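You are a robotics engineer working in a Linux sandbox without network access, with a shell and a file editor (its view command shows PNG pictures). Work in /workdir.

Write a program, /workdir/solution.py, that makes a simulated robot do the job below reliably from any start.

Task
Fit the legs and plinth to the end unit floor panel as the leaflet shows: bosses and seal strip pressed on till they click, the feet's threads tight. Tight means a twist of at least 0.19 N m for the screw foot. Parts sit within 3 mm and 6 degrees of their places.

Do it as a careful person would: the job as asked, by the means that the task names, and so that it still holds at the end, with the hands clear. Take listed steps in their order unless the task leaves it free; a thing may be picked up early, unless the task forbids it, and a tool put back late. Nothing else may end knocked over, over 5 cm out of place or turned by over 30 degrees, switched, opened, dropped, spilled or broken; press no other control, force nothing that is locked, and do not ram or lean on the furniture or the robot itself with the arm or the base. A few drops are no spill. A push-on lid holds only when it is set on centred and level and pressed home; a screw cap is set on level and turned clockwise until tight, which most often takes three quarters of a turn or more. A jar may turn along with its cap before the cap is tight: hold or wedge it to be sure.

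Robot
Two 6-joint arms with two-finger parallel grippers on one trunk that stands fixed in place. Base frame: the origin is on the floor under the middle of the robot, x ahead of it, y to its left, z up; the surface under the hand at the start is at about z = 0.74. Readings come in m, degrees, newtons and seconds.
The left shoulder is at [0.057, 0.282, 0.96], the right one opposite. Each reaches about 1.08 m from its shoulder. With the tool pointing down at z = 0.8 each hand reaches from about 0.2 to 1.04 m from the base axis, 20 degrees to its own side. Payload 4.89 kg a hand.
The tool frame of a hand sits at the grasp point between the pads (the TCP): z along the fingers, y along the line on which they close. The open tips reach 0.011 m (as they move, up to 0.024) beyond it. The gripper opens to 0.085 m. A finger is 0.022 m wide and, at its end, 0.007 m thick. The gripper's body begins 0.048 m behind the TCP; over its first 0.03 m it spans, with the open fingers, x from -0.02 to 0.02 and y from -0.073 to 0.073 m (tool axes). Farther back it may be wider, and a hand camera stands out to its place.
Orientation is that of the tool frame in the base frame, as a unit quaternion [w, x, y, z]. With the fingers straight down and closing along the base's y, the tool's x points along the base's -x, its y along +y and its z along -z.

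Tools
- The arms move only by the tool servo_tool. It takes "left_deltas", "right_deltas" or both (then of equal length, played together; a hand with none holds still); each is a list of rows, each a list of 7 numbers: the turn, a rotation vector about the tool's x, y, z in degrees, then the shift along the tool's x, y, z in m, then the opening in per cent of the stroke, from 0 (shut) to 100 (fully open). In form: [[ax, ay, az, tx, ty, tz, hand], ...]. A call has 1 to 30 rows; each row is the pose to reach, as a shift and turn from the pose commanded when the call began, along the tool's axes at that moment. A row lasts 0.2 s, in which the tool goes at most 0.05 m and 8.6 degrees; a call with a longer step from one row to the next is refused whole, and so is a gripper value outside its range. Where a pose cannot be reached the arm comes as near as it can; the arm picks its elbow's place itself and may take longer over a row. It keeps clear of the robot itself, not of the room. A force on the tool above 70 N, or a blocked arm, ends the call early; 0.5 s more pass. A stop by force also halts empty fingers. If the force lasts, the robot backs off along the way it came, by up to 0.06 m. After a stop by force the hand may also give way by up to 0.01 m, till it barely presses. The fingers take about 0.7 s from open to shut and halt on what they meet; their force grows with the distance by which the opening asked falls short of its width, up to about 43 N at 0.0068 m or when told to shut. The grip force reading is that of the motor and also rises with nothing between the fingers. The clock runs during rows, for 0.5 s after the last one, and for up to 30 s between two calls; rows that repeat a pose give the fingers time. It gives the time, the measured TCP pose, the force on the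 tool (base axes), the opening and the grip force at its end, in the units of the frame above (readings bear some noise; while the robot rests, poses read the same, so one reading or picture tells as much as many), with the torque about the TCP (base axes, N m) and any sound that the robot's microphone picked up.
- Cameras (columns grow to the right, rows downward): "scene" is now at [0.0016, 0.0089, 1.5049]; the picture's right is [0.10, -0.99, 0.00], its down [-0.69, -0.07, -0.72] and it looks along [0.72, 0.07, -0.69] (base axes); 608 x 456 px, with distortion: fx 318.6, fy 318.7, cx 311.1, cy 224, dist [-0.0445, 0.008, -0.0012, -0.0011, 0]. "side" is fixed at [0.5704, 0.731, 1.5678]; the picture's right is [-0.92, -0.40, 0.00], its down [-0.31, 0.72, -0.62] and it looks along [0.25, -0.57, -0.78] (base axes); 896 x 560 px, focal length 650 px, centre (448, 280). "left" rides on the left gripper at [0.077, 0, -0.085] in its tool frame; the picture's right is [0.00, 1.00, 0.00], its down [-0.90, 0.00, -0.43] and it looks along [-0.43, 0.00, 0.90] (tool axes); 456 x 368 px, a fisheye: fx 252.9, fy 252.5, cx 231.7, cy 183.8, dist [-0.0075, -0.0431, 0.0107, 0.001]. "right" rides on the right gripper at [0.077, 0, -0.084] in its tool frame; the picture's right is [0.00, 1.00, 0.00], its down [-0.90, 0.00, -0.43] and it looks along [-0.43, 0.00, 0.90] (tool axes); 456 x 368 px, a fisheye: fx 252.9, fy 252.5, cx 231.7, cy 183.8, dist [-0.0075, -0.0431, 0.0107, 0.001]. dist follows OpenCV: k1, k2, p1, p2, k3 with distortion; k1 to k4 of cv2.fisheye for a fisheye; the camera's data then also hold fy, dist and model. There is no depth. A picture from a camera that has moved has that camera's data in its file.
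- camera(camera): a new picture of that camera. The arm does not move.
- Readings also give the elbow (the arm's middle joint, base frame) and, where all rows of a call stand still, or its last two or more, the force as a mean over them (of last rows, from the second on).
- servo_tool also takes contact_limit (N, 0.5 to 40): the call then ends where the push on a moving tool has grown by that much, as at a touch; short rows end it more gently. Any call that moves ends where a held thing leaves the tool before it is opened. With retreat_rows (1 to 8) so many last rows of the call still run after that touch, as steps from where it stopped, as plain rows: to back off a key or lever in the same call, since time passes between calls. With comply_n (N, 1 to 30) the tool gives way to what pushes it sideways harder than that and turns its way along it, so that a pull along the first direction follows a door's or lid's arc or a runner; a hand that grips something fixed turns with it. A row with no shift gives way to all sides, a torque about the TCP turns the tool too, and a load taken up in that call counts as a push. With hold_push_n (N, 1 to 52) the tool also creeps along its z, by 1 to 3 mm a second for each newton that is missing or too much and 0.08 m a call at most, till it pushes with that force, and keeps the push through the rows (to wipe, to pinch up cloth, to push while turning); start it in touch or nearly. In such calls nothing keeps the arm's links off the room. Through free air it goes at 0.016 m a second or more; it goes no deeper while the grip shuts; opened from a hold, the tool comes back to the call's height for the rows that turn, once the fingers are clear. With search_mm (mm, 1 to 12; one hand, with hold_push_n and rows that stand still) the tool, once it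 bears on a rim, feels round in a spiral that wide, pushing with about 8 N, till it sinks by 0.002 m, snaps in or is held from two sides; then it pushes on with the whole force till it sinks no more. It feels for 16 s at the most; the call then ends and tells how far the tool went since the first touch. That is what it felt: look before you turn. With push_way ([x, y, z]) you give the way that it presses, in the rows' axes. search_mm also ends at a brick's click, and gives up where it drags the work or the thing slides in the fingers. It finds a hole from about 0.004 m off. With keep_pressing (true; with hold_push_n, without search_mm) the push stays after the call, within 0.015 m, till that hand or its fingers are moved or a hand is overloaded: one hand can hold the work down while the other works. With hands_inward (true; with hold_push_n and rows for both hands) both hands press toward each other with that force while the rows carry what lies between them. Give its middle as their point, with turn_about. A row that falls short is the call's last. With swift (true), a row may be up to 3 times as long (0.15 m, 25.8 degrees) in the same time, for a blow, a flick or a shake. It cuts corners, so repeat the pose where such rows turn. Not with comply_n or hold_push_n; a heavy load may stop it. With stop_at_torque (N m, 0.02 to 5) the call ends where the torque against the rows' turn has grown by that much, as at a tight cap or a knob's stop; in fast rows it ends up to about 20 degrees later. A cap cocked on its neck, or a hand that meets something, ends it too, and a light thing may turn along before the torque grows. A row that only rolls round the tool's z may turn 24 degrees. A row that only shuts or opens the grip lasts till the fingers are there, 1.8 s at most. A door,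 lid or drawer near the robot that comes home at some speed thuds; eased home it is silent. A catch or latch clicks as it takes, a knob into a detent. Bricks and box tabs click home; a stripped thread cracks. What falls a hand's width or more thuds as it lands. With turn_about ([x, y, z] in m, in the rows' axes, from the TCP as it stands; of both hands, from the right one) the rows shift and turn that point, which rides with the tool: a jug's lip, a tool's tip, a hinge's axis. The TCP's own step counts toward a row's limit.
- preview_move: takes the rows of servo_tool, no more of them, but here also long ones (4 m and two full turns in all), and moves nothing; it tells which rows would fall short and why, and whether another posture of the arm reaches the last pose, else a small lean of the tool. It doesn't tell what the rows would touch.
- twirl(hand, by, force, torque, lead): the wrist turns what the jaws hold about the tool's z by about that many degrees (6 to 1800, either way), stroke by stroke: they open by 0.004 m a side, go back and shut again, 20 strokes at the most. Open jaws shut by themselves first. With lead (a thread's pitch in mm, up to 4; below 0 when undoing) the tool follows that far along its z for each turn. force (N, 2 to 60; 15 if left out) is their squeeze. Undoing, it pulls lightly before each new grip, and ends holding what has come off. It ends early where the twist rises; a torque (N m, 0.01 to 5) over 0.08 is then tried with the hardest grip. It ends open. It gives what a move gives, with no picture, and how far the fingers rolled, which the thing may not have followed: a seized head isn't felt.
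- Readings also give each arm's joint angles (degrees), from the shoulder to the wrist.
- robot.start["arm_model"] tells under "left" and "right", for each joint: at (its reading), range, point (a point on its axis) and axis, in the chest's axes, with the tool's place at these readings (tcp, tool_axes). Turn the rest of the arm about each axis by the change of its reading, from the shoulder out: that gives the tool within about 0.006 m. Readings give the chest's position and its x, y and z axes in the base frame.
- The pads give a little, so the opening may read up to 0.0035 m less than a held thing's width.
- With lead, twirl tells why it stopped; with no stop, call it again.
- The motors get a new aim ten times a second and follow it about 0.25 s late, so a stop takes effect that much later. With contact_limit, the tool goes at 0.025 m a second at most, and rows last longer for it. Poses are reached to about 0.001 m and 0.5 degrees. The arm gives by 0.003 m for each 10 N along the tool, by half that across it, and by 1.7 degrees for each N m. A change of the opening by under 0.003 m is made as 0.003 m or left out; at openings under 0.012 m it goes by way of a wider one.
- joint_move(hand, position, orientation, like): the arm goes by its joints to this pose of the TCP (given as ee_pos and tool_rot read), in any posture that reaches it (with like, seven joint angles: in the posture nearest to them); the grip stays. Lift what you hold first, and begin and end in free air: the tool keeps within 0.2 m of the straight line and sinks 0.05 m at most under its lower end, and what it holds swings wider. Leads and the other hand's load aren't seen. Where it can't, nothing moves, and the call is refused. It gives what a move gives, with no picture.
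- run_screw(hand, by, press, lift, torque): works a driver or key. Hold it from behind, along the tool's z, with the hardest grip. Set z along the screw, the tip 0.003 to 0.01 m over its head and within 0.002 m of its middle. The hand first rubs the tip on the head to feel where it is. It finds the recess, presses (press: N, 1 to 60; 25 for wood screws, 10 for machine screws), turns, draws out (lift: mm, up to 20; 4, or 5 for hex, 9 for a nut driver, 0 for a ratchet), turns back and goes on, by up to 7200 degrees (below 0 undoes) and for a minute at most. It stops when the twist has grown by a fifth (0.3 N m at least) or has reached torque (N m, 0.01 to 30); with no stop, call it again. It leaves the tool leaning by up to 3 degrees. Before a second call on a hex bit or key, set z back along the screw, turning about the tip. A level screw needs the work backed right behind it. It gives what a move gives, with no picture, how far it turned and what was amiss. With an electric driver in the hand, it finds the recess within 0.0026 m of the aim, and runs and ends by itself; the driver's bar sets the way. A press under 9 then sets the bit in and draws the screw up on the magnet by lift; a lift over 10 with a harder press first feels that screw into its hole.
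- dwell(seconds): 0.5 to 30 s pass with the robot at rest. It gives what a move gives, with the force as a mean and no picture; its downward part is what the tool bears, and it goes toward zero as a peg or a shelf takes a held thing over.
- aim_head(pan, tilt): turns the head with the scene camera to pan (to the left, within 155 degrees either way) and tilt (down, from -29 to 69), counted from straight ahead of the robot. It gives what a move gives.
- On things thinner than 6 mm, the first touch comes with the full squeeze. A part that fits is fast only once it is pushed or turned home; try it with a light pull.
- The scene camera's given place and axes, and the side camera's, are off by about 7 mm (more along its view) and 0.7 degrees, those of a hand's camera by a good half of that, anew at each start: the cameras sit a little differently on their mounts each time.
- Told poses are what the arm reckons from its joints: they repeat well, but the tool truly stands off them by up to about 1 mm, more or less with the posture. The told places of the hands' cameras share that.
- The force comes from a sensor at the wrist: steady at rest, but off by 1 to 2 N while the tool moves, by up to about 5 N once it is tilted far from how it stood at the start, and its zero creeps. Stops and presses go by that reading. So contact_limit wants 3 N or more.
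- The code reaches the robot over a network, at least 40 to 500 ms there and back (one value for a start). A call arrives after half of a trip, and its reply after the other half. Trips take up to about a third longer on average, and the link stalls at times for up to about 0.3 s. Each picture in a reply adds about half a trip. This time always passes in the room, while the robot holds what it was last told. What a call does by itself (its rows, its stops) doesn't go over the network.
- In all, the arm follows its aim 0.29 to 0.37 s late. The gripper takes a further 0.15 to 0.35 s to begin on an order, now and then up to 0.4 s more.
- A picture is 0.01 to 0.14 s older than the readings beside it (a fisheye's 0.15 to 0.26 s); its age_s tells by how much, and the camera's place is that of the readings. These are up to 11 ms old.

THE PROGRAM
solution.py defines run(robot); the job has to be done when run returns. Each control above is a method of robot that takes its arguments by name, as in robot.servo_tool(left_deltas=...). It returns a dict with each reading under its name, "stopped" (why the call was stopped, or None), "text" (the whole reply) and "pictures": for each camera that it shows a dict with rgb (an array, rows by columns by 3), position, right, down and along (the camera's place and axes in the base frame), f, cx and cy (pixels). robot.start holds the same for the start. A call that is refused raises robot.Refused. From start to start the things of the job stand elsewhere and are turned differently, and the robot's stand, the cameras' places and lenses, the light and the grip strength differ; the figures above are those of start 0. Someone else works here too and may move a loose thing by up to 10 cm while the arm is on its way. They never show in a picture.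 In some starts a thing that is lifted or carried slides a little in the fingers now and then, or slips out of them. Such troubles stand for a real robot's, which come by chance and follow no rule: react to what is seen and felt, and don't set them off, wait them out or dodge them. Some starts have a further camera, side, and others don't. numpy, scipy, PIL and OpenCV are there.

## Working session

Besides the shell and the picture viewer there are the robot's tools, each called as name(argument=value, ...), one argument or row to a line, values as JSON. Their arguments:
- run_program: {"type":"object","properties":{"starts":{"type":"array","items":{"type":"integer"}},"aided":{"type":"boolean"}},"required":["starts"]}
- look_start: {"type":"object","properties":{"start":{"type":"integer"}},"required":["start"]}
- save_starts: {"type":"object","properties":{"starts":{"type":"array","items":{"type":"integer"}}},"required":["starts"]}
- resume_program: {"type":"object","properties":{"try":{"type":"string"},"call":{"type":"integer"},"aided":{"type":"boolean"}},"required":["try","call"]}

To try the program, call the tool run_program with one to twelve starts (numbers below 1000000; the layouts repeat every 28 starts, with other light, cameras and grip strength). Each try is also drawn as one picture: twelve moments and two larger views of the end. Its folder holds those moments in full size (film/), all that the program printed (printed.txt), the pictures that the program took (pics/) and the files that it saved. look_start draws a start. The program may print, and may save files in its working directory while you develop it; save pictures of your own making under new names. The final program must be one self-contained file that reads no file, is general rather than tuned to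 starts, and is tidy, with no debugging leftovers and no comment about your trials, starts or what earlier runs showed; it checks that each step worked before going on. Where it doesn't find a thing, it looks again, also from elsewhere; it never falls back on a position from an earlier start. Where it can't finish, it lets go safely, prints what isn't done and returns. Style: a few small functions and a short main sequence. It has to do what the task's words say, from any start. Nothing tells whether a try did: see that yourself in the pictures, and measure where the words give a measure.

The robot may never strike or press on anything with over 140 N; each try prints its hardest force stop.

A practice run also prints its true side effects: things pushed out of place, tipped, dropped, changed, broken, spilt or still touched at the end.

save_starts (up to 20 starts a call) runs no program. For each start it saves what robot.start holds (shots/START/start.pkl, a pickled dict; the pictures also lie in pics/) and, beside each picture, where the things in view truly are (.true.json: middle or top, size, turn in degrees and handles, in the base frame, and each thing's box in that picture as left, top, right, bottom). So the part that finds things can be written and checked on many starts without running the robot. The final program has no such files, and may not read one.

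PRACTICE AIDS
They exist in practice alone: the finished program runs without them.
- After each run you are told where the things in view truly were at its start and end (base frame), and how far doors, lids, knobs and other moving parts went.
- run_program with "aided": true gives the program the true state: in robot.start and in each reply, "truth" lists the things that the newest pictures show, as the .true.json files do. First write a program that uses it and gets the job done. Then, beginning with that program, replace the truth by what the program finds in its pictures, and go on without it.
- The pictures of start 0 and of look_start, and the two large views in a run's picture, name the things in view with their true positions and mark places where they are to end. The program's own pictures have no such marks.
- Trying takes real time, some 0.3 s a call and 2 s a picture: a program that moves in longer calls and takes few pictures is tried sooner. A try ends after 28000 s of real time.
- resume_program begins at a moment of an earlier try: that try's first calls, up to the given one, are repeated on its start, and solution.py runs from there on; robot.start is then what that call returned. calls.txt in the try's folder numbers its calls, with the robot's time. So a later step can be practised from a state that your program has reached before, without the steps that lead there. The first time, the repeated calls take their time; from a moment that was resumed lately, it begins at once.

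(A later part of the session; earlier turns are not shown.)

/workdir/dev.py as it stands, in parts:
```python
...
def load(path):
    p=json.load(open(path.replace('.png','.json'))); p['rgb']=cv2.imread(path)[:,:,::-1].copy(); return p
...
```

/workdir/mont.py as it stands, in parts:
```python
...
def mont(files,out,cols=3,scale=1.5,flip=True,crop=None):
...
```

```bash
cd /workdir && cat src/e_room.py src/f_arm.py ex3.py off.py mock.py t_survey.py truths.py mont.py
```

```text
# ---------------------------------------------------------------- the room

class Room:
    """Solids to keep clear of, and points of things whose shape is not known."""

    def __init__(self, solids, cloud=None):
        self.solids, self.cloud = solids, cloud
        self.centres = np.array([s.pose[:3, 3] for s in solids])
        self.extents = np.array([np.abs(s.pose[:3, :3]) @ s.half for s in solids])

    def gap(self, points, care=0.08):
        lo, hi = points.min(0) - care, points.max(0) + care
        near = ((self.centres + self.extents > lo) & (self.centres - self.extents < hi)).all(1)
        gap = min(care, distance(list(itertools.compress(self.solids, near)), points).min())
        if self.cloud is not None:
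            gap = min(gap, self.cloud.query(points, distance_upper_bound=0.03)[0].min() - 0.003)
        return gap


# ---------------------------------------------------------------- the arms

UPPER_ARM, FOREARM, INSET, WRIST, TOOL = 0.425, 0.392, 0.134, 0.1, 0.242
LONGEST = UPPER_ARM + FOREARM - 0.006
HAND_POINTS = {}


class Trouble(Exception):
    """A step did not work."""


def hand_points(opening):
    key = round(opening / 0.002)
    if key not in HAND_POINTS:
        solids = hand_solids(key * 0.002) + CAMERA_SOLIDS
        points = lattice(solids, 0.011)
        HAND_POINTS[key] = points[distance(solids, points) > -0.002]
    return HAND_POINTS[key]


def eased(count):
    """Shares of the way that start and end gently."""
    t = np.arange(1, count + 1) / count
    return 0.5 * t + 0.5 * t * t * (3 - 2 * t)


class Arm:
    """One arm with its hand and camera. A posture is: the heading of the arm's plane, the reach and height of the
    wrist in that plane, and the wrist's pitch, swing and roll."""

    def __init__(self, robot, name, readings):
        self.robot, self.name, self.readings = robot, name, readings
        self.side = 1 if name == "left" else -1
        self.shoulder = np.array(readings["chest position"]) + robot.start["arm_model"][name]["point"][0]
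        self.mount = np.eye(4)
        self.asked = STROKE

    @property
    def pose(self):
        T = shift(*self.readings[self.name + "_ee_pos"])
        T[:3, :3] = Rotation.from_quat(np.roll(self.readings[self.name + "_tool_rot"], -1)).as_matrix()
        return T

    @property
    def opening(self):
        return min(self.readings[self.name + "_gripper_width"], STROKE)

    @property
    def force(self):
        return np.array(self.readings[self.name + "_contact_force"])

    def posture(self, T):
        z = T[:3, 2]
        w = T[:3, 3] - TOOL * z - self.shoulder
        way = np.arctan2(w[1], w[0]) + self.side * np.arcsin(min(1, INSET / np.hypot(w[0], w[1])))
        ahead, across = np.array([np.cos(way), np.sin(way), 0]), np.array([-np.sin(way), np.cos(way), 0])
        a = unit(np.cross(z, across))
        p = w - WRIST * a
        pitch, roll = np.arctan2(a[2], a @ ahead), np.arctan2(-np.cross(z, a) @ T[:3, 0], -a @ T[:3, 0])
        return np.array([np.degrees(way), p @ ahead, p[2], *np.degrees([pitch, np.arcsin(z @ across), roll])])

    def pose_at(self, q):
        wrist = shift(*self.shoulder) @ turn(Z, q[0]) @ shift(q[1], -self.side * INSET, q[2]) @ turn(Y, -q[3])
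        return wrist @ shift(WRIST) @ turn(X, q[4]) @ DOWN @ turn(Z, q[5]) @ shift(z=TOOL)

    def slack(self, T):
        """How far the pose lies within the arm's reach, in m; below zero it is out of reach."""
        q = self.posture(T)
        return min(LONGEST - np.hypot(q[1], q[2]), q[1] - 0.2, (168 - abs(q[5])) / 500, (65 - abs(q[4])) / 500)

    def link_points(self, T):
        """Points on the axes of the forearm and of the wrist's housings."""
        q = self.posture(T)
        plane = shift(*self.shoulder) @ turn(Z, q[0])
        span = min(np.hypot(q[1], q[2]), LONGEST)
        rise = np.arctan2(q[2], q[1]) + np.arccos((UPPER_ARM ** 2 + span ** 2 - FOREARM ** 2) / (2 * UPPER_ARM * span))
        elbow, end, cap, p = apply(plane, [[UPPER_ARM * np.cos(rise), 0, UPPER_ARM * np.sin(rise)], [q[1], 0, q[2]],
                                           [q[1], self.side * 0.02, q[2]], [q[1], -self.side * INSET, q[2]]])
        w = T[:3, 3] - TOOL * T[:3, 2]
        links = [(elbow, end, 12), (cap, p, 6), (p - 0.3 * (w - p), w, 5), (w - 0.03 * T[:3, 2], w + 0.05 * T[:3, 2], 3)]
        return np.vstack([np.linspace(*link) for link in links])

    def clearance(self, T, opening, room, load=None):
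        """The least gap between the room and the arm, its hand and the points of its load (tool frame)."""
        points = hand_points(opening) if load is None else np.vstack([hand_points(opening), load])
        return min(room.gap(apply(T, points)), room.gap(self.link_points(T)) - 0.047)

    def call(self, control, **arguments):
        reply = getattr(self.robot, control)(**arguments)
        self.readings.update(reply)
        return reply

    def play(self, poses, opening=None, **options):
        """Runs through poses, a row each, with the fingers at an opening (m)."""
        self.asked = self.asked if opening is None else float(np.clip(opening, 0, STROKE))
        while True:
            rows = []
            for T in poses[:30]:
                v = as_vector(inv(self.pose) @ T)
                if np.linalg.norm(v[3:]) > 170:
                    break
                rows.append([*map(float, v[3:]), *map(float, v[:3]), 100 * self.asked / STROKE])
            reply = self.call("servo_tool", **{self.name + "_deltas": rows}, **options)
            poses = poses[len(rows):]
            if not poses or reply["stopped"]:
                return reply

    def straight(self, goal, step=0.02):
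        start = self.pose
        v = as_vector(inv(start) @ goal)
        count = int(1.3 * max(np.linalg.norm(v[:3]) / step, np.linalg.norm(v[3:]) / 6)) + 1
        return [start @ nudge(v * t) for t in eased(count)]

    def line(self, goal, opening=None, step=0.02, **options):
        return self.play(self.straight(goal, step), opening, **options)

    def fingers(self, opening):
        return self.play([self.pose], opening)

    def sweep(self, postures):
        """Poses along a chain of postures, spaced as rows."""
        chain = np.vstack([np.linspace(a, b, 12, endpoint=False) for a, b in zip(postures, postures[1:])] + [postures[-1]])
        poses = [self.pose_at(q) for q in chain]
        steps = np.array([as_vector(inv(a) @ b) for a, b in zip(poses, poses[1:])])
        time = np.r_[0, np.cumsum(np.maximum(np.linalg.norm(steps[:, :3], axis=1) / 0.047,
                                             np.linalg.norm(steps[:, 3:], axis=1) / 8.1) + 1e-6)]
        marks = time[-1] * eased(int(1.27 * time[-1]) + 1)
        return [self.pose_at([np.interp(t, time, column) for column in chain.T]) for t in marks]

    def route(self, goal, opening, room, load=None):
        """Rows that lead to the goal clear of the room: directly, or by way of raised postures."""
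        ends = [self.posture(self.pose), self.posture(goal)]
        gaps = [self.clearance(T, opening, room, load) for T in (self.pose, goal)]

        def raised(q, height, back):
            height = max(q[2], min(q[2] + height, 0.45))
            return np.r_[q[0], min(q[1] - back, np.sqrt(max(LONGEST, np.hypot(*q[1:3])) ** 2 - height ** 2)), height, q[3:]]

        def margin(poses):
            worst = 1.0
            for a, b in zip([self.pose] + poses, poses):
                for T in (a @ nudge(as_vector(inv(a) @ b) / 2), b):
                    away = [np.linalg.norm(T[:3, 3] - end[:3, 3]) for end in (self.pose, goal)]
                    wanted = min([0.02] + [0.7 * gap - 0.001 + 0.15 * d for gap, d in zip(gaps, away)])
                    worst = min(worst, self.clearance(T, opening, room, load) - wanted)
                    if worst < 0:
                        return worst
            return worst

        lifts = sorted(itertools.product((0, 0.05, 0.1, 0.17, 0.25), (0, 0.05, 0.1, 0.17, 0.25), (0, 0.06, 0.15)),
                       key=lambda c: c[0] + c[1] + 4 * c[2])
        for first, last, back in lifts:
            poses = self.sweep([ends[0], raised(ends[0], first, back), raised(ends[1], last, back), ends[1]])
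            if margin(poses) >= 0:
                return poses
        raise Trouble("no clear way for the %s arm" % self.name)

    def travel(self, goal, room, opening=None, load=None):
        width = self.opening if opening is None else max(opening, self.opening)
        reply = self.play(self.route(goal, width, room, load), opening)
        if np.linalg.norm(self.pose[:3, 3] - goal[:3, 3]) > 0.01:
            raise Trouble("the %s arm was stopped: %s" % (self.name, reply["stopped"]))

    def look(self):
        picture = self.robot.camera(camera=self.name)["pictures"][self.name]
        return View(picture, self.mount, placed(self.pose, hand_solids(self.opening)))


def aimed(eye, target, way=None):
    """The tool pose that puts the hand's camera at the eye, with the target in the free part of its picture."""
    along = unit(np.asarray(target, float) - eye)
    way = heading(along) if way is None else way
    right = unit(np.cross(turn(Z, way)[:3, 0] + 0.5 * Z, along))
    camera = shift(*eye)
    camera[:3, :3] = np.column_stack([right, np.cross(along, right), along])
    return camera @ turn(X, -8) @ inv(CAMERA)


def run(robot):
    import time; t0=time.time()
    readings=dict(robot.start)
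    arms=[Arm(robot,n,readings) for n in('left','right')]
    room=Room([box(0.52,1.5,-1,1,0.6,0.895),box(1.1,1.5,-1,1,0.6,1.02)])
    py=[t for t in robot.start['truth'] if 'panel' in t['name']][0]['centre'][1]
    rest=lambda a: shift(0.45,a.side*0.42,1.05)@DOWN
    arms[1].travel(rest(arms[1]),room)
    for a in arms:
        s=a.side
        for eye,t,way in [((0.64,0.15*s,1.14),(0.78,0.15*s),0),((0.58,py+0.29*s,1.1),(0.72,py+0.27*s),0),((0.8,py+0.27*s,1.08),(0.88,py+0.2*s),-30*s),((0.72,py+0.2*s,1.02),(0.78,py+0.03*s),-75*s),((0.68,py-0.03*s,1.02),(0.8,py+0.1*s),45*s)]:
            T=aimed(np.array(eye),(*t,0.76),way)
            if a.slack(T)<0: print('slack',a.slack(T),eye)
            a.travel(T,room); v=a.look()
            e=as_vector(inv(T)@a.pose); print(a.name,np.round(e*[1e3,1e3,1e3,1,1,1],2),readings['time_s'],round(time.time()-t0))
        if s>0: a.travel(rest(a),room)
import json,glob,sys
for f in sorted(glob.glob('/workdir/src/[a-z]_*.py')): exec(compile(open(f).read(),f,'exec'))
def loadp(path):
    p=json.load(open(path.replace('.png','.json'))); p['rgb']=cv2.imread(path)[:,:,::-1].copy(); return p
def loadv(path,mount,opening=0.085):
    p=loadp(path); v=View(p,mount); v.name=path
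    if p.get('model')=='fisheye': v.blockers=placed(v.told@inv(CAMERA),hand_solids(opening))
    return v
def overlay(v,items,scale=2,crop=True,gam=0.7):
    im=(255*(np.asarray(v.lens['rgb'])[:,:,::-1]/255.)**gam).astype(np.uint8)
    im=cv2.resize(im,None,fx=scale,fy=scale,interpolation=cv2.INTER_CUBIC); al=[]
    for sh,T in items:
        _,uv,_=v.contour(sh,T); al.append(uv)
        for u in (uv+0.5)*scale-0.5: cv2.circle(im,(int(round(u[0])),int(round(u[1]))),1,(0,0,255),-1)
    al=np.vstack(al)
    if crop and len(al):
        lo=np.maximum((al.min(0)-12)*scale,0).astype(int); hi=((al.max(0)+12)*scale).astype(int); im=im[lo[1]:hi[1],lo[0]:hi[0]]
    return im
from mont import mont
def shapefit(fn,par,poses,views,pspread,mounts=None,reaches=(6,4,3,2,2,2),step=0.002,fixed=(),mspread=(0.004,)*3+(0.5,)*3):
    """offline: fit shape parameters, several poses and (optionally) camera mounts"""
    names=[k for k in par if k not in fixed]; hs=list(mounts or [])
    sp=np.r_[[0.003]*len(names),np.tile(pspread,len(poses)),np.tile(mspread,len(hs))]; x=np.zeros(len(sp))
    def unpack(x):
        p=dict(par); p.update({k:par[k]+x[i] for i,k in enumerate(names)}); o=len(names)
        Ts=[shift(*T[:3,3])@nudge(x[o+6*i:o+6*i+6])@shift(*-T[:3,3])@T for i,T in enumerate(poses)]; o+=6*len(poses)
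        return p,Ts,{h:mounts[h]@nudge(x[o+6*i:o+6*i+6]) for i,h in enumerate(hs)}
    for reach in reaches:
        p,Ts,Ms=unpack(x); sh=Shape(*fn(p),step=step); R=[];E=[];W=[]
        alt=[unpack(x+d) for d in np.diag(sp*1e-3)]; ash=[Shape(*fn(a[0])) for a in alt]
        for v in views:
            h=v.name.split('_')[-1][:-4]
            if h in Ms: v.mount=Ms[h]
            for j,T in enumerate(Ts):
              for k,s in enumerate(sh.drawn):
                one=Shape(sh.solids,step=step); one.drawn=[s]
                pts,uv,n=v.contour(one,T)
                if len(pts)<2: continue
                e,c=v.edges(uv,n,reach); loc=apply(inv(s.pose),pts)/(s.half+1e-12); cols=[]
                for a,b in zip(alt,ash):
                    q=apply(a[1][j]@b.drawn[k].pose,loc*(b.drawn[k].half+1e-12))
                    cols.append(((v.pixels(apply(inv(v.told@a[2].get(h,v.mount)),q))-uv)*n).sum(1)*1e3)
                R.append(np.column_stack(cols));E.append(e);W.append(c)
        J,e,c=np.vstack(R),np.concatenate(E),np.concatenate(W); st=np.zeros(len(x))
        for width in (reach,0.5*reach,0.3*reach,0.3*reach):
            w=c**2/(1+((e-J@st)/width)**2)**2
            st=np.linalg.solve(J.T@(w[:,None]*J)+np.eye(len(x)),J.T@(w*e)-x/sp)
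        x=x+st*sp
    p,Ts,Ms=unpack(x); print('med|e|',np.median(np.abs(e-J@st)).round(2),len(e),{k:round(float(v)*1000,1) for k,v in p.items()})
    for T in Ts: print('   ',np.round(T[:3,3],4),np.round(as_vector(T)[3:],2))
    for h in Ms:
        print('   mount',h,np.round(as_vector(Ms[h])*[1e3,1e3,1e3,1,1,1],2))
    for v in views:
        h=v.name.split('_')[-1][:-4]
        if h in Ms: v.mount=Ms[h]
    return Shape(*fn(p)),Ts,Ms
import pickle,numpy as np
from scipy.spatial.transform import Rotation as Rot
from truths import things
class Mock:
    class Refused(Exception): pass
    def __init__(s,n):
        s.start=pickle.load(open(f'/workdir/shots/{n}/start.pkl','rb')); s.start['truth']=things(n); s.d=dict(s.start); s.calls=0
    def servo_tool(s,**k):
        s.calls+=1
        for h in('left','right'):
            rows=k.get(h+'_deltas')
            if rows is None: continue
            assert 1<=len(rows)<=30
            r=np.array([[0]*7]+rows); R=Rot.from_rotvec(r[:,:3],degrees=True)
            assert np.linalg.norm(np.diff(r[:,3:6],axis=0),axis=1).max()<=0.05,np.linalg.norm(np.diff(r[:,3:6],axis=0),axis=1).max()
            assert np.degrees((R[:-1].inv()*R[1:]).magnitude()).max()<=8.6,np.degrees((R[:-1].inv()*R[1:]).magnitude()).max()
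            R0=Rot.from_quat(np.roll(s.d[h+'_tool_rot'],-1))
            s.d[h+'_ee_pos']=list(np.array(s.d[h+'_ee_pos'])+R0.apply(r[-1,3:6])); s.d[h+'_tool_rot']=list(np.roll((R0*R[-1]).as_quat(),1))
            s.d[h+'_gripper_width']=r[-1,6]*0.00085; s.d['time_s']=round(s.d['time_s']+0.2*len(rows)+0.8,1)
        return dict(s.d)
    def camera(s,camera): return dict(s.d)
from off import *
from truths import things
import time
NAMES={'end unit floor panel':PANEL,'leg boss':BOSS,'leg tube':TUBE,'screw foot':FOOT,'plinth peg ring':RING,'notched plinth board':BOARD,'plinth vent grille':GRILLE}
for d in sys.argv[1:]:
    st=int(d.split('start')[1])%28; t0=time.time()
    V={h:[loadv(f,np.eye(4)) for f in sorted(glob.glob(d+f'/pics/*_{h}.png'))[1:6]] for h in('left','right')}
    vol=Volume(V['left'][:1]+V['right'][:1],(0.6,-0.3),(1.0,0.4))
    c=candidates(PANEL,vol,True,2); print(d,[(round(s,2),as_vector(p).round(3)) for s,_,p in c],round(time.time()-t0,1))
    for h in V:
        M,P,s=calibrate(V[h],c[0][2]); print(h,(as_vector(M)*[1e3,1e3,1e3,1,1,1]).round(2),as_vector(P).round(4),round(s,2),[ (1000*(fit(PANEL,P,[View(v.lens,M,v.blockers)],[.003,.003,1e-6,1e-3,1e-3,1])[0]-P)[:2,3]).round(1) for v in V[h]])
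        for v in V[h]: v.mount=M
    vol=Volume(V['left']+V['right'],(0.58,P[1,3]-0.52),(1.04,P[1,3]+0.44)); print('vol',round(time.time()-t0,1))
    T=things(st); ims=[]
    for sh,n in KIT.items():
        if sh is PANEL: continue
        c=candidates(sh,vol,True,n+4); out=[]; kept=[]
        for s,_,p in c:
            if any(overlap(sh,p,sh,q) for q in kept): continue
            kept.append(p)
            m=apply(p,(sh.points.min(0)+sh.points.max(0))/2); tr=[np.linalg.norm(np.array(t['centre'])[:2]-m[:2]) for t in T if NAMES[t['name']] is sh] or [1]
            out.append(f'{s:.2f}@({m[0]:.3f},{m[1]:.3f}) t{tilt(p):.0f} '+(f'e{min(tr)*1000:.1f}' if min(tr)<.03 else '??'))
        print('  ',sh.name,'|'.join(out),round(time.time()-t0,1))
import json,glob,pickle,sys
def things(s):
    out=[]
    for f in sorted(glob.glob(f'shots/{s}/pics/*.true.json')):
        for t in json.load(open(f))['things']:
            if not any(o['name']==t['name'] and o['centre']==t['centre'] for o in out): out.append(t)
    return sorted(out,key=lambda t:t['name'])
if __name__=='__main__':
  for s in sys.argv[1:]:
    d=pickle.load(open(f'shots/{s}/start.pkl','rb'))
    print('START',s,d['left_ee_pos'],d['right_ee_pos'],d['chest position'],d['head pan, tilt'],list(d['pictures']))
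    for t in things(s): print('   ',t['name'],t['centre'],t['size'],t['yaw'],t['tilt'],t['foot_top_z'],{k:v for k,v in t.items() if k not in('name','centre','size','yaw','tilt','foot_top_z','box')} or '')
import sys,cv2,numpy as np,glob
def mont(files,out,cols=3,scale=1.5,flip=True,crop=None):
    ims=[]
    for f in files:
        im=cv2.imread(f) if isinstance(f,str) else f
        if crop: im=im[crop[1]:crop[3],crop[0]:crop[2]]
        if flip: im=im[::-1,::-1]
        im=cv2.resize(np.ascontiguousarray(im),None,fx=scale,fy=scale,interpolation=cv2.INTER_CUBIC)
        if isinstance(f,str): cv2.putText(im,f.split('/')[-1][:-4],(5,18),0,0.6,(0,255,255),2)
        ims.append(im)
    h=max(i.shape[0] for i in ims); w=max(i.shape[1] for i in ims)
    ims=[cv2.copyMakeBorder(i,0,h-i.shape[0],0,w-i.shape[1],0) for i in ims]
    while len(ims)%cols: ims.append(ims[0]*0)
    cv2.imwrite(out,np.vstack([np.hstack(ims[i:i+cols]) for i in range(0,len(ims),cols)]))
if __name__=='__main__':
    d=sys.argv[1]; fs=[]
    for n in sys.argv[4:]: fs+=sorted(glob.glob(f'{d}/pics/{int(n):03d}_*.png'))
    mont(fs,'v/a.png',int(sys.argv[2]),abs(float(sys.argv[3])),float(sys.argv[3])>0)
```

View /workdir/start0/pics/000_side.png

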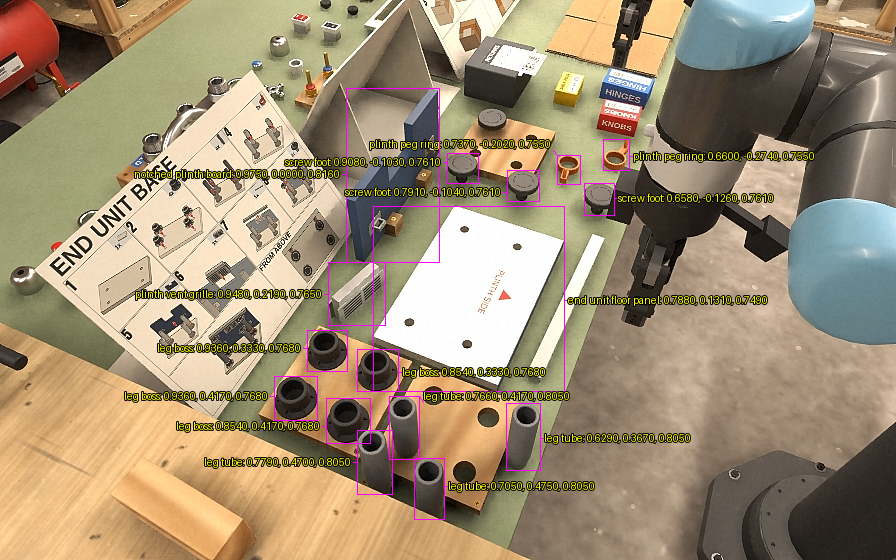

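```bash
cd /workdir && ls runs runs/005_start2/pics v | head -150; python3 truths.py 0 2
```

```text
runs:
002_start3
004_start0
005_start2
006_start1
006_start15
006_start23
006_start7

runs/005_start2/pics:
000_left.json
000_left.png
000_right.json
000_right.png
000_scene.json
000_scene.png
000_side.json
000_side.png
005_left.json
005_left.png
008_left.json
008_left.png
010_left.json
010_left.png
013_left.json
013_left.png
015_left.json
015_left.png
018_left.json
018_left.png
020_left.json
020_left.png
024_left.json
024_left.png
026_left.json
026_left.png
029_left.json
029_left.png
031_left.json
031_left.png
033_left.json
033_left.png
036_left.json
036_left.png
038_left.json
038_left.png
041_left.json
041_left.png
043_left.json
043_left.png
050_right.json
050_right.png
052_right.json
052_right.png
055_right.json
055_right.png
058_right.json
058_right.png
060_right.json
060_right.png
063_right.json
063_right.png
065_right.json
065_right.png
069_right.json
069_right.png
071_right.json
071_right.png
074_right.json
074_right.png
076_right.json
076_right.png
078_right.json
078_right.png
081_right.json
081_right.png
083_right.json
083_right.png
086_right.json
086_right.png
088_right.json
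088_right.png
091_side.json
091_side.png
092_scene.json
092_scene.png

v:
a.png
all.png
b.png
leaf0.png
side0.png
side1.png
START 0 [0.5537, 0.2754, 1.0555] [0.6875, -0.2408, 0.9907] [0.0, -0.0, 0.96] [5.8, 43.9] ['scene', 'right', 'left', 'side']
    end unit floor panel [0.788, 0.131, 0.749] [0.3, 0.199, 0.018] 89.0 0 [0.74, 0.758] 
    leg boss [0.854, 0.417, 0.768] [0.058, 0.058, 0.043] -90.0 0 [0.747, 0.79] 
    leg boss [0.854, 0.333, 0.768] [0.058, 0.058, 0.043] -90.0 0 [0.747, 0.79] 
    leg boss [0.936, 0.417, 0.768] [0.058, 0.058, 0.043] -90.0 0 [0.747, 0.79] 
    leg boss [0.936, 0.333, 0.768] [0.058, 0.058, 0.043] -90.0 0 [0.747, 0.79] 
    leg tube [0.779, 0.47, 0.805] [0.033, 0.033, 0.13] -12.0 0 [0.74, 0.87] 
    leg tube [0.629, 0.367, 0.805] [0.033, 0.033, 0.13] -127.0 0 [0.74, 0.87] 
    leg tube [0.766, 0.417, 0.805] [0.033, 0.033, 0.13] -90.0 0 [0.74, 0.87] 
    leg tube [0.705, 0.475, 0.805] [0.033, 0.033, 0.13] -56.0 0 [0.74, 0.87] 
    notched plinth board [0.975, 0.0, 0.816] [0.3, 0.032, 0.14] -90.0 0 [0.746, 0.886] 
    plinth peg ring [0.66, -0.274, 0.755] [0.042, 0.066, 0.031] 166.0 0 [0.74, 0.771] 
    plinth peg ring [0.737, -0.202, 0.755] [0.042, 0.066, 0.031] 5.0 0 [0.74, 0.771] 
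    plinth vent grille [0.948, 0.219, 0.765] [0.102, 0.022, 0.05] -105.0 0 [0.74, 0.79] 
    screw foot [0.791, -0.104, 0.761] [0.056, 0.055, 0.042] 90.0 0 [0.74, 0.782] 
    screw foot [0.658, -0.126, 0.761] [0.056, 0.055, 0.042] 43.0 0 [0.74, 0.782] 
    screw foot [0.908, -0.103, 0.761] [0.056, 0.055, 0.042] -11.0 0 [0.74, 0.782] 
START 2 [0.4186, 0.5701, 1.1186] [0.5589, -0.3182, 1.0048] [0.0001, -0.0002, 0.9599] [-1.1, 34.5] ['scene', 'right', 'left', 'side']
    end unit floor panel [0.8, -0.05, 0.749] [0.3, 0.199, 0.018] -90.0 0 [0.74, 0.758] 
    leg boss [0.854, 0.267, 0.768] [0.058, 0.058, 0.043] -90.0 0 [0.747, 0.79] 
    leg boss [0.854, 0.183, 0.768] [0.058, 0.058, 0.043] -90.0 0 [0.747, 0.79] 
    leg boss [0.936, 0.267, 0.768] [0.058, 0.058, 0.043] -90.0 0 [0.747, 0.79] 
    leg boss [0.936, 0.183, 0.768] [0.058, 0.058, 0.043] -90.0 0 [0.747, 0.79] 
    leg tube [0.756, 0.322, 0.805] [0.033, 0.033, 0.13] 170.0 0 [0.74, 0.87] 
    leg tube [0.887, 0.33, 0.805] [0.033, 0.033, 0.13] -22.0 0 [0.74, 0.87] 
    leg tube [0.631, 0.221, 0.805] [0.033, 0.033, 0.13] 46.0 0 [0.74, 0.87] 
    leg tube [0.745, 0.13, 0.805] [0.033, 0.033, 0.13] -175.0 0 [0.74, 0.87] 
    notched plinth board [0.975, -0.15, 0.816] [0.3, 0.032, 0.14] -90.0 0 [0.746, 0.886] 
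    plinth peg ring [0.655, -0.253, 0.755] [0.042, 0.066, 0.031] 61.0 0 [0.74, 0.771] 
    plinth peg ring [0.719, -0.435, 0.755] [0.042, 0.066, 0.031] 92.0 0 [0.74, 0.771] 
    plinth vent grille [0.969, 0.069, 0.765] [0.102, 0.022, 0.05] -110.0 0 [0.74, 0.79] 
    screw foot [0.965, -0.407, 0.761] [0.056, 0.055, 0.042] 86.0 0 [0.74, 0.782] 
    screw foot [0.814, -0.454, 0.761] [0.056, 0.055, 0.042] -128.0 0 [0.74, 0.782] 
    screw foot [0.906, -0.313, 0.761] [0.056, 0.055, 0.042] -90.0 0 [0.74, 0.782] 
```

View /workdir/v/leaf0.png

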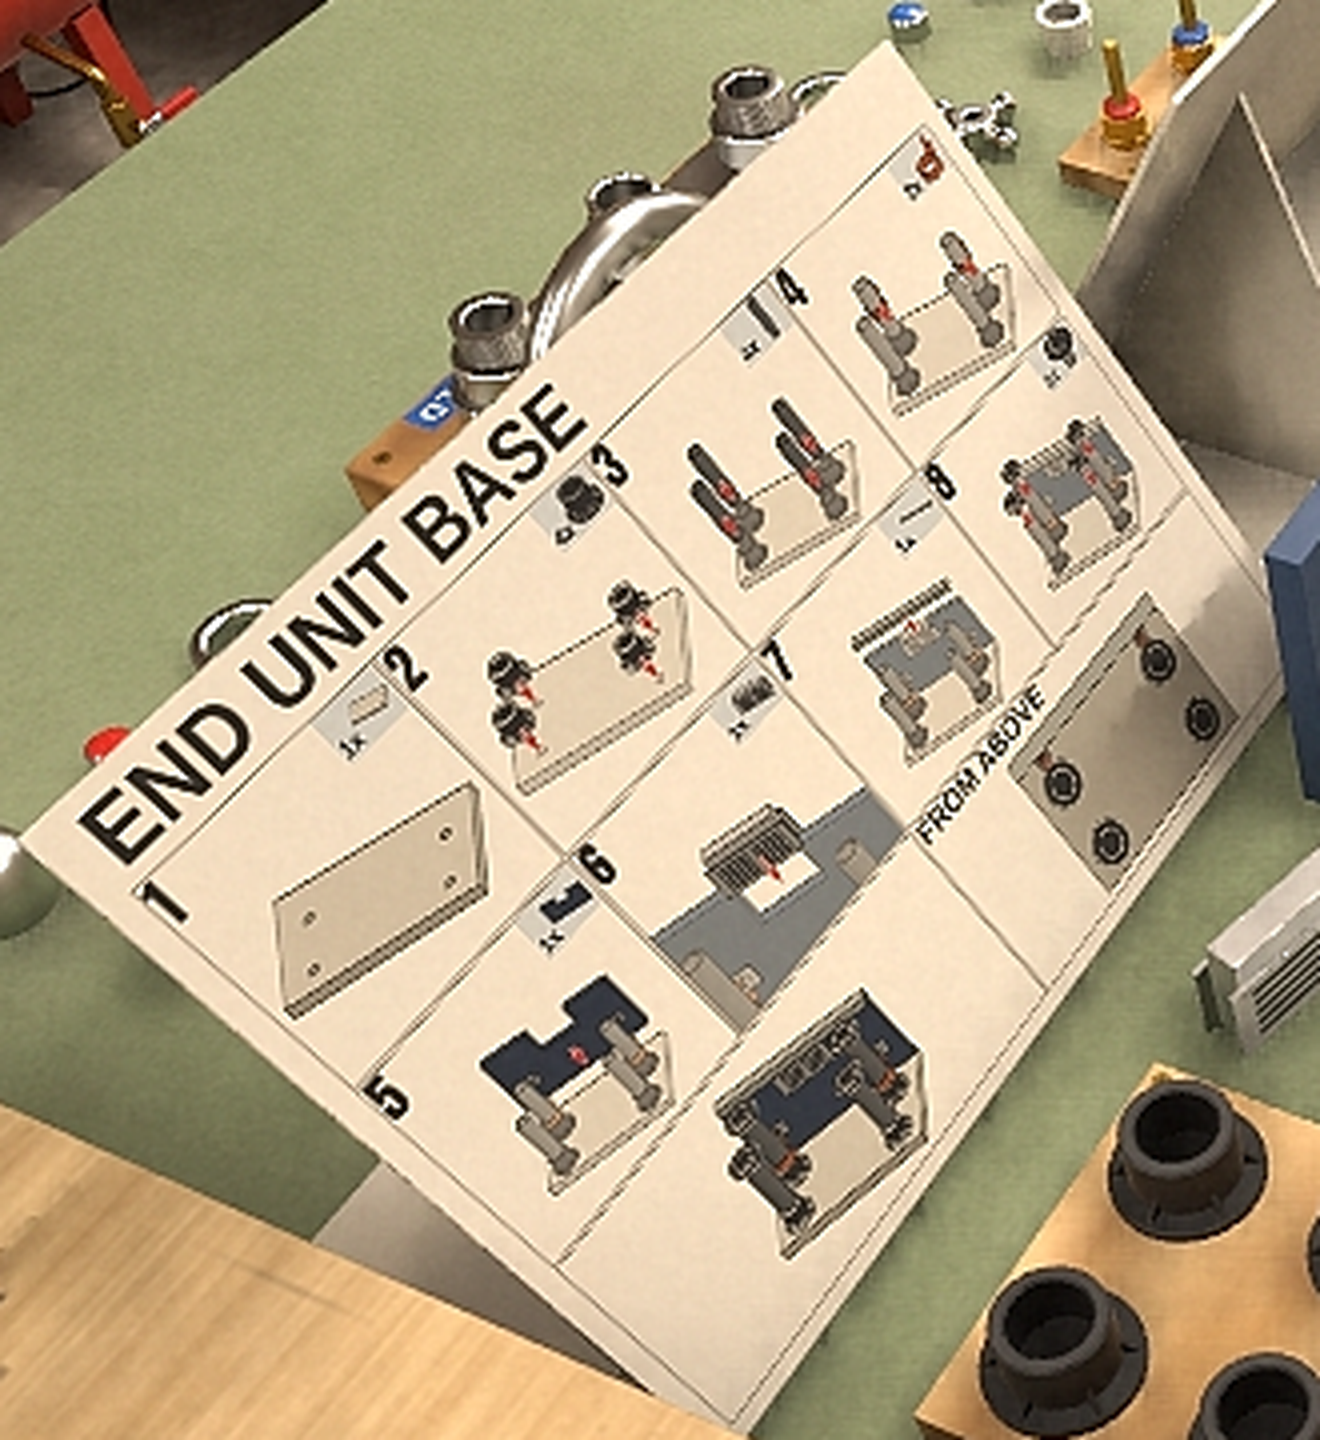

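View /workdir/v/all.png

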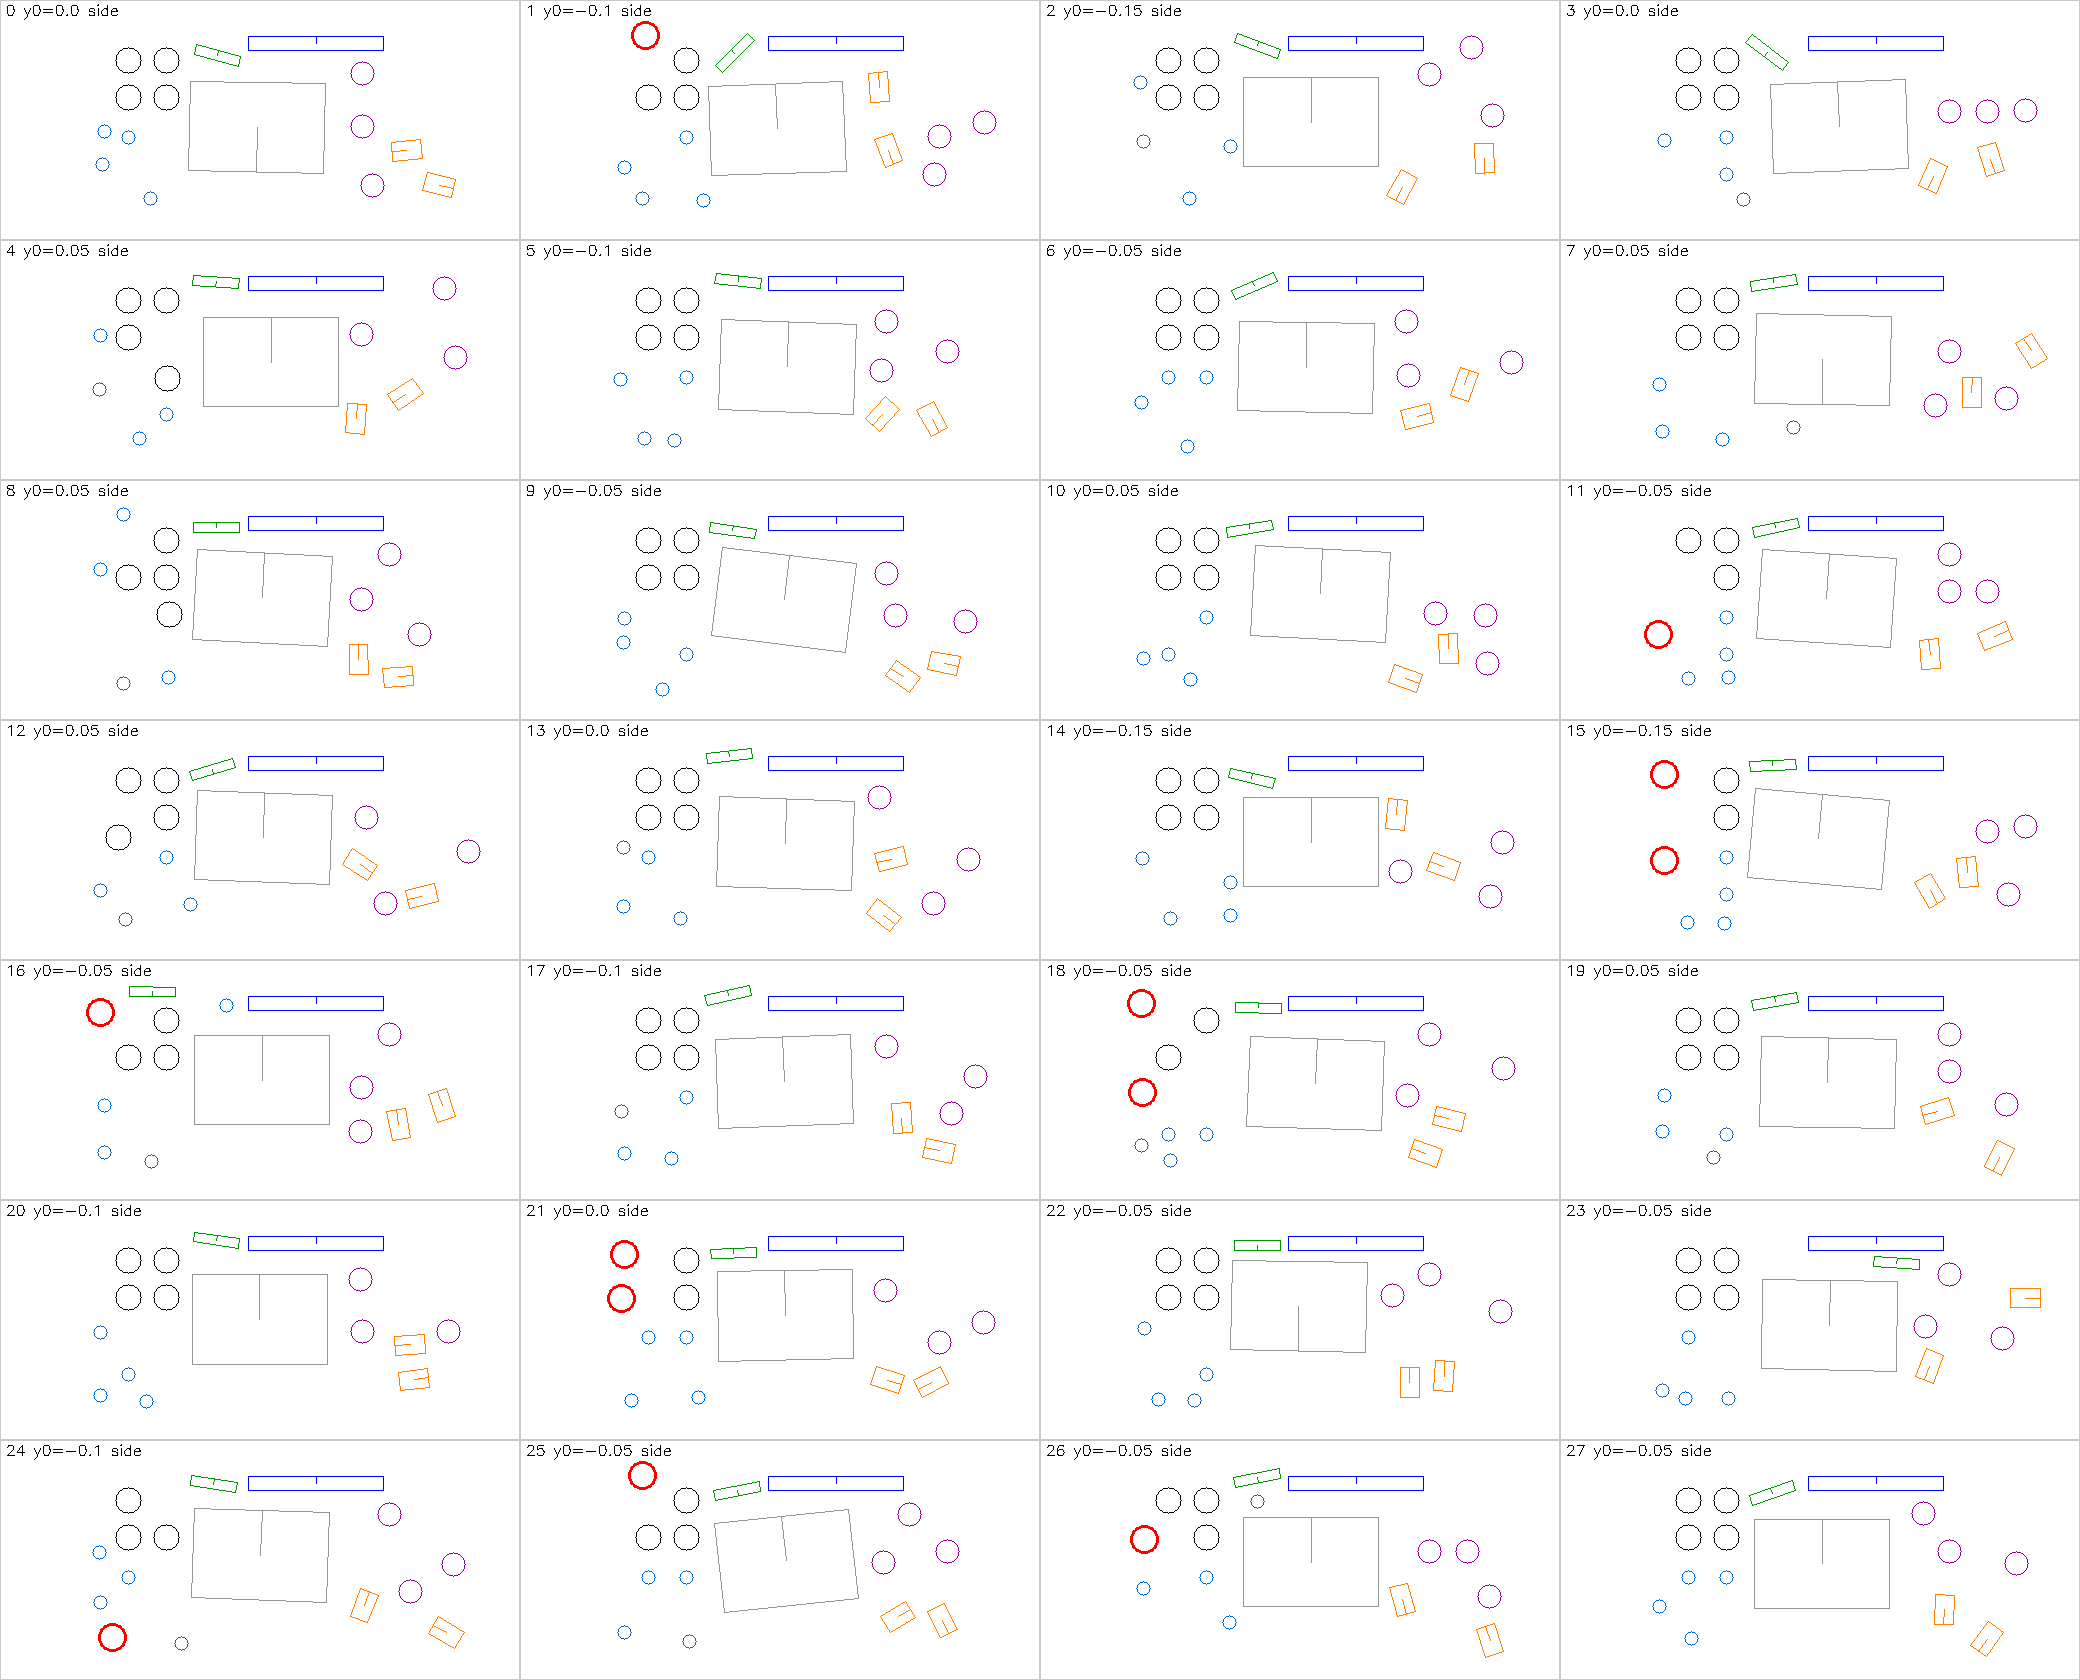

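```bash
cd /workdir && export OMP_NUM_THREADS=1 && cat > t_g.py <<'E'
import json,cv2,numpy as np,pickle
from mont import mont
ims=[]
for s in (0,7,8,13,3,4,12,16,22,25,26,23):
    t=[t for t in json.load(open(f'shots/{s}/pics/000_side.true.json'))['things'] if 'grille' in t['name']]
    if not t: continue
    b=t[0]['box']; im=cv2.imread(f'shots/{s}/pics/000_side.png'); cx,cy=int((b[0]+b[2])/2),int((b[1]+b[3])/2)
    c=cv2.resize(im[max(cy-45,0):cy+45,cx-45:cx+45],None,fx=4,fy=4,interpolation=cv2.INTER_CUBIC); cv2.putText(c,f"{s} {t[0]['yaw']}",(5,20),0,.7,(0,0,255),2); ims.append(c)
mont(ims,'v/a.png',4,1,False)
d=pickle.load(open('shots/0/start.pkl','rb'))
for h in('left','right'): print(h,d['arm_model'][h]['range'],d['arm_model'][h]['at'])
E
python3 t_g.py
```

```text
left [[-170.0, 170.0], [-95.0, 112.0], [0.0, 0.0], [2.0, 164.0], [-66.0, 273.0], [-170.0, 170.0], [-175.0, 175.0]] [1.2, 1.96, 0.0, 100.88, 102.83, 89.98, 1.2]
right [[-170.0, 170.0], [-95.0, 112.0], [0.0, 0.0], [2.0, 164.0], [-66.0, 273.0], [-170.0, 170.0], [-175.0, 175.0]] [4.09, 22.87, 0.0, 84.79, 107.67, 90.01, 4.07]
```

View /workdir/v/a.png

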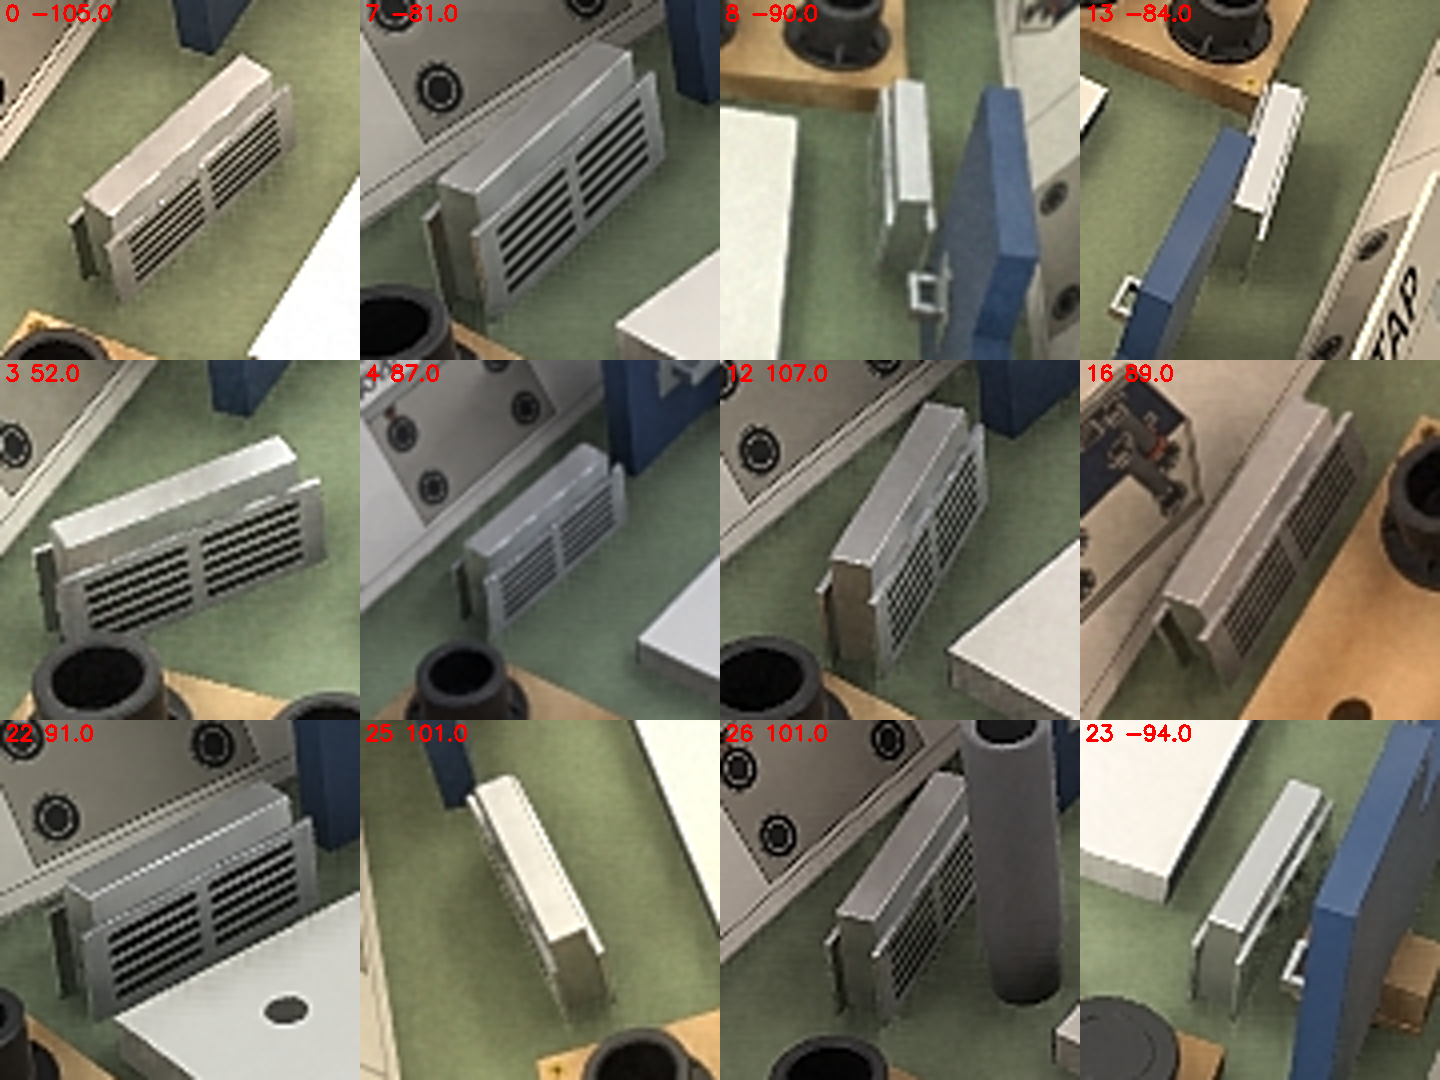

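```bash
cd /workdir && ls runs/006_start1 && cat runs/006_start1/calls.txt | cut -c1-200 | head -30; python3 - <<'E'
import pickle
d=pickle.load(open('shots/0/start.pkl','rb')); print(d.keys()); print(d['text'][:1500])
E
```

```text
calls.txt
film
film.png
pics
printed.txt
solution.py
1 1.8 s servo_tool
2 5.8 s servo_tool
3 5.9 s camera
4 7.7 s servo_tool
5 7.8 s camera
6 9.8 s servo_tool
7 9.9 s camera
8 12.4 s servo_tool
9 12.4 s camera
10 17.3 s servo_tool
11 17.4 s camera
12 21.0 s servo_tool
13 24.0 s servo_tool
14 24.1 s camera
15 25.7 s servo_tool
16 25.8 s camera
17 27.9 s servo_tool
18 28.0 s camera
19 30.4 s servo_tool
20 30.5 s camera
21 35.4 s servo_tool
22 35.5 s camera
dict_keys(['stopped', 'text', 'time_s', 'left_ee_pos', 'left_tool_rot', 'left_contact_force', 'left_torque', 'left_gripper_width', 'left_gripper_force', 'left_joint angles', 'left_elbow', 'right_ee_pos', 'right_tool_rot', 'right_contact_force', 'right_torque', 'right_gripper_width', 'right_gripper_force', 'right_joint angles', 'right_elbow', 'chest position', 'chest axes', 'head pan, tilt', 'pictures', 'arm_model'])
time_s: 0.0
left_ee_pos: [0.5537, 0.2754, 1.0555]
left_tool_rot: [0.0, 0.0, 1.0, 0.0]
left_contact_force: [0.0, 0.0, 0.0]
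left_torque: [0.0, 0.0, 0.0]
left_gripper_width: 0.0853
left_gripper_force: 0.1
left_joint angles: [1.2, 2.0, 0.0, 100.9, 102.8, 90.0, 1.2]
left_elbow: [0.0738, 0.4129, 1.3851]
right_ee_pos: [0.6875, -0.2408, 0.9907]
right_tool_rot: [0.0, 0.0, 1.0, 0.0]
right_contact_force: [0.0, 0.0, 0.0]
right_torque: [0.0, 0.0, 0.0]
right_gripper_width: 0.0853
right_gripper_force: 0.1
right_joint angles: [4.1, 22.9, 0.0, 84.8, 107.7, 90.0, 4.1]
right_elbow: [0.224, -0.4011, 1.3521]
chest position: [0.0, -0.0, 0.96]
chest axes: [[1.0, 0.0, 0.0], [0.0, 1.0, 0.0], [0.0, 0.0, 1.0]]
head pan, tilt: [5.8, 43.9]
```

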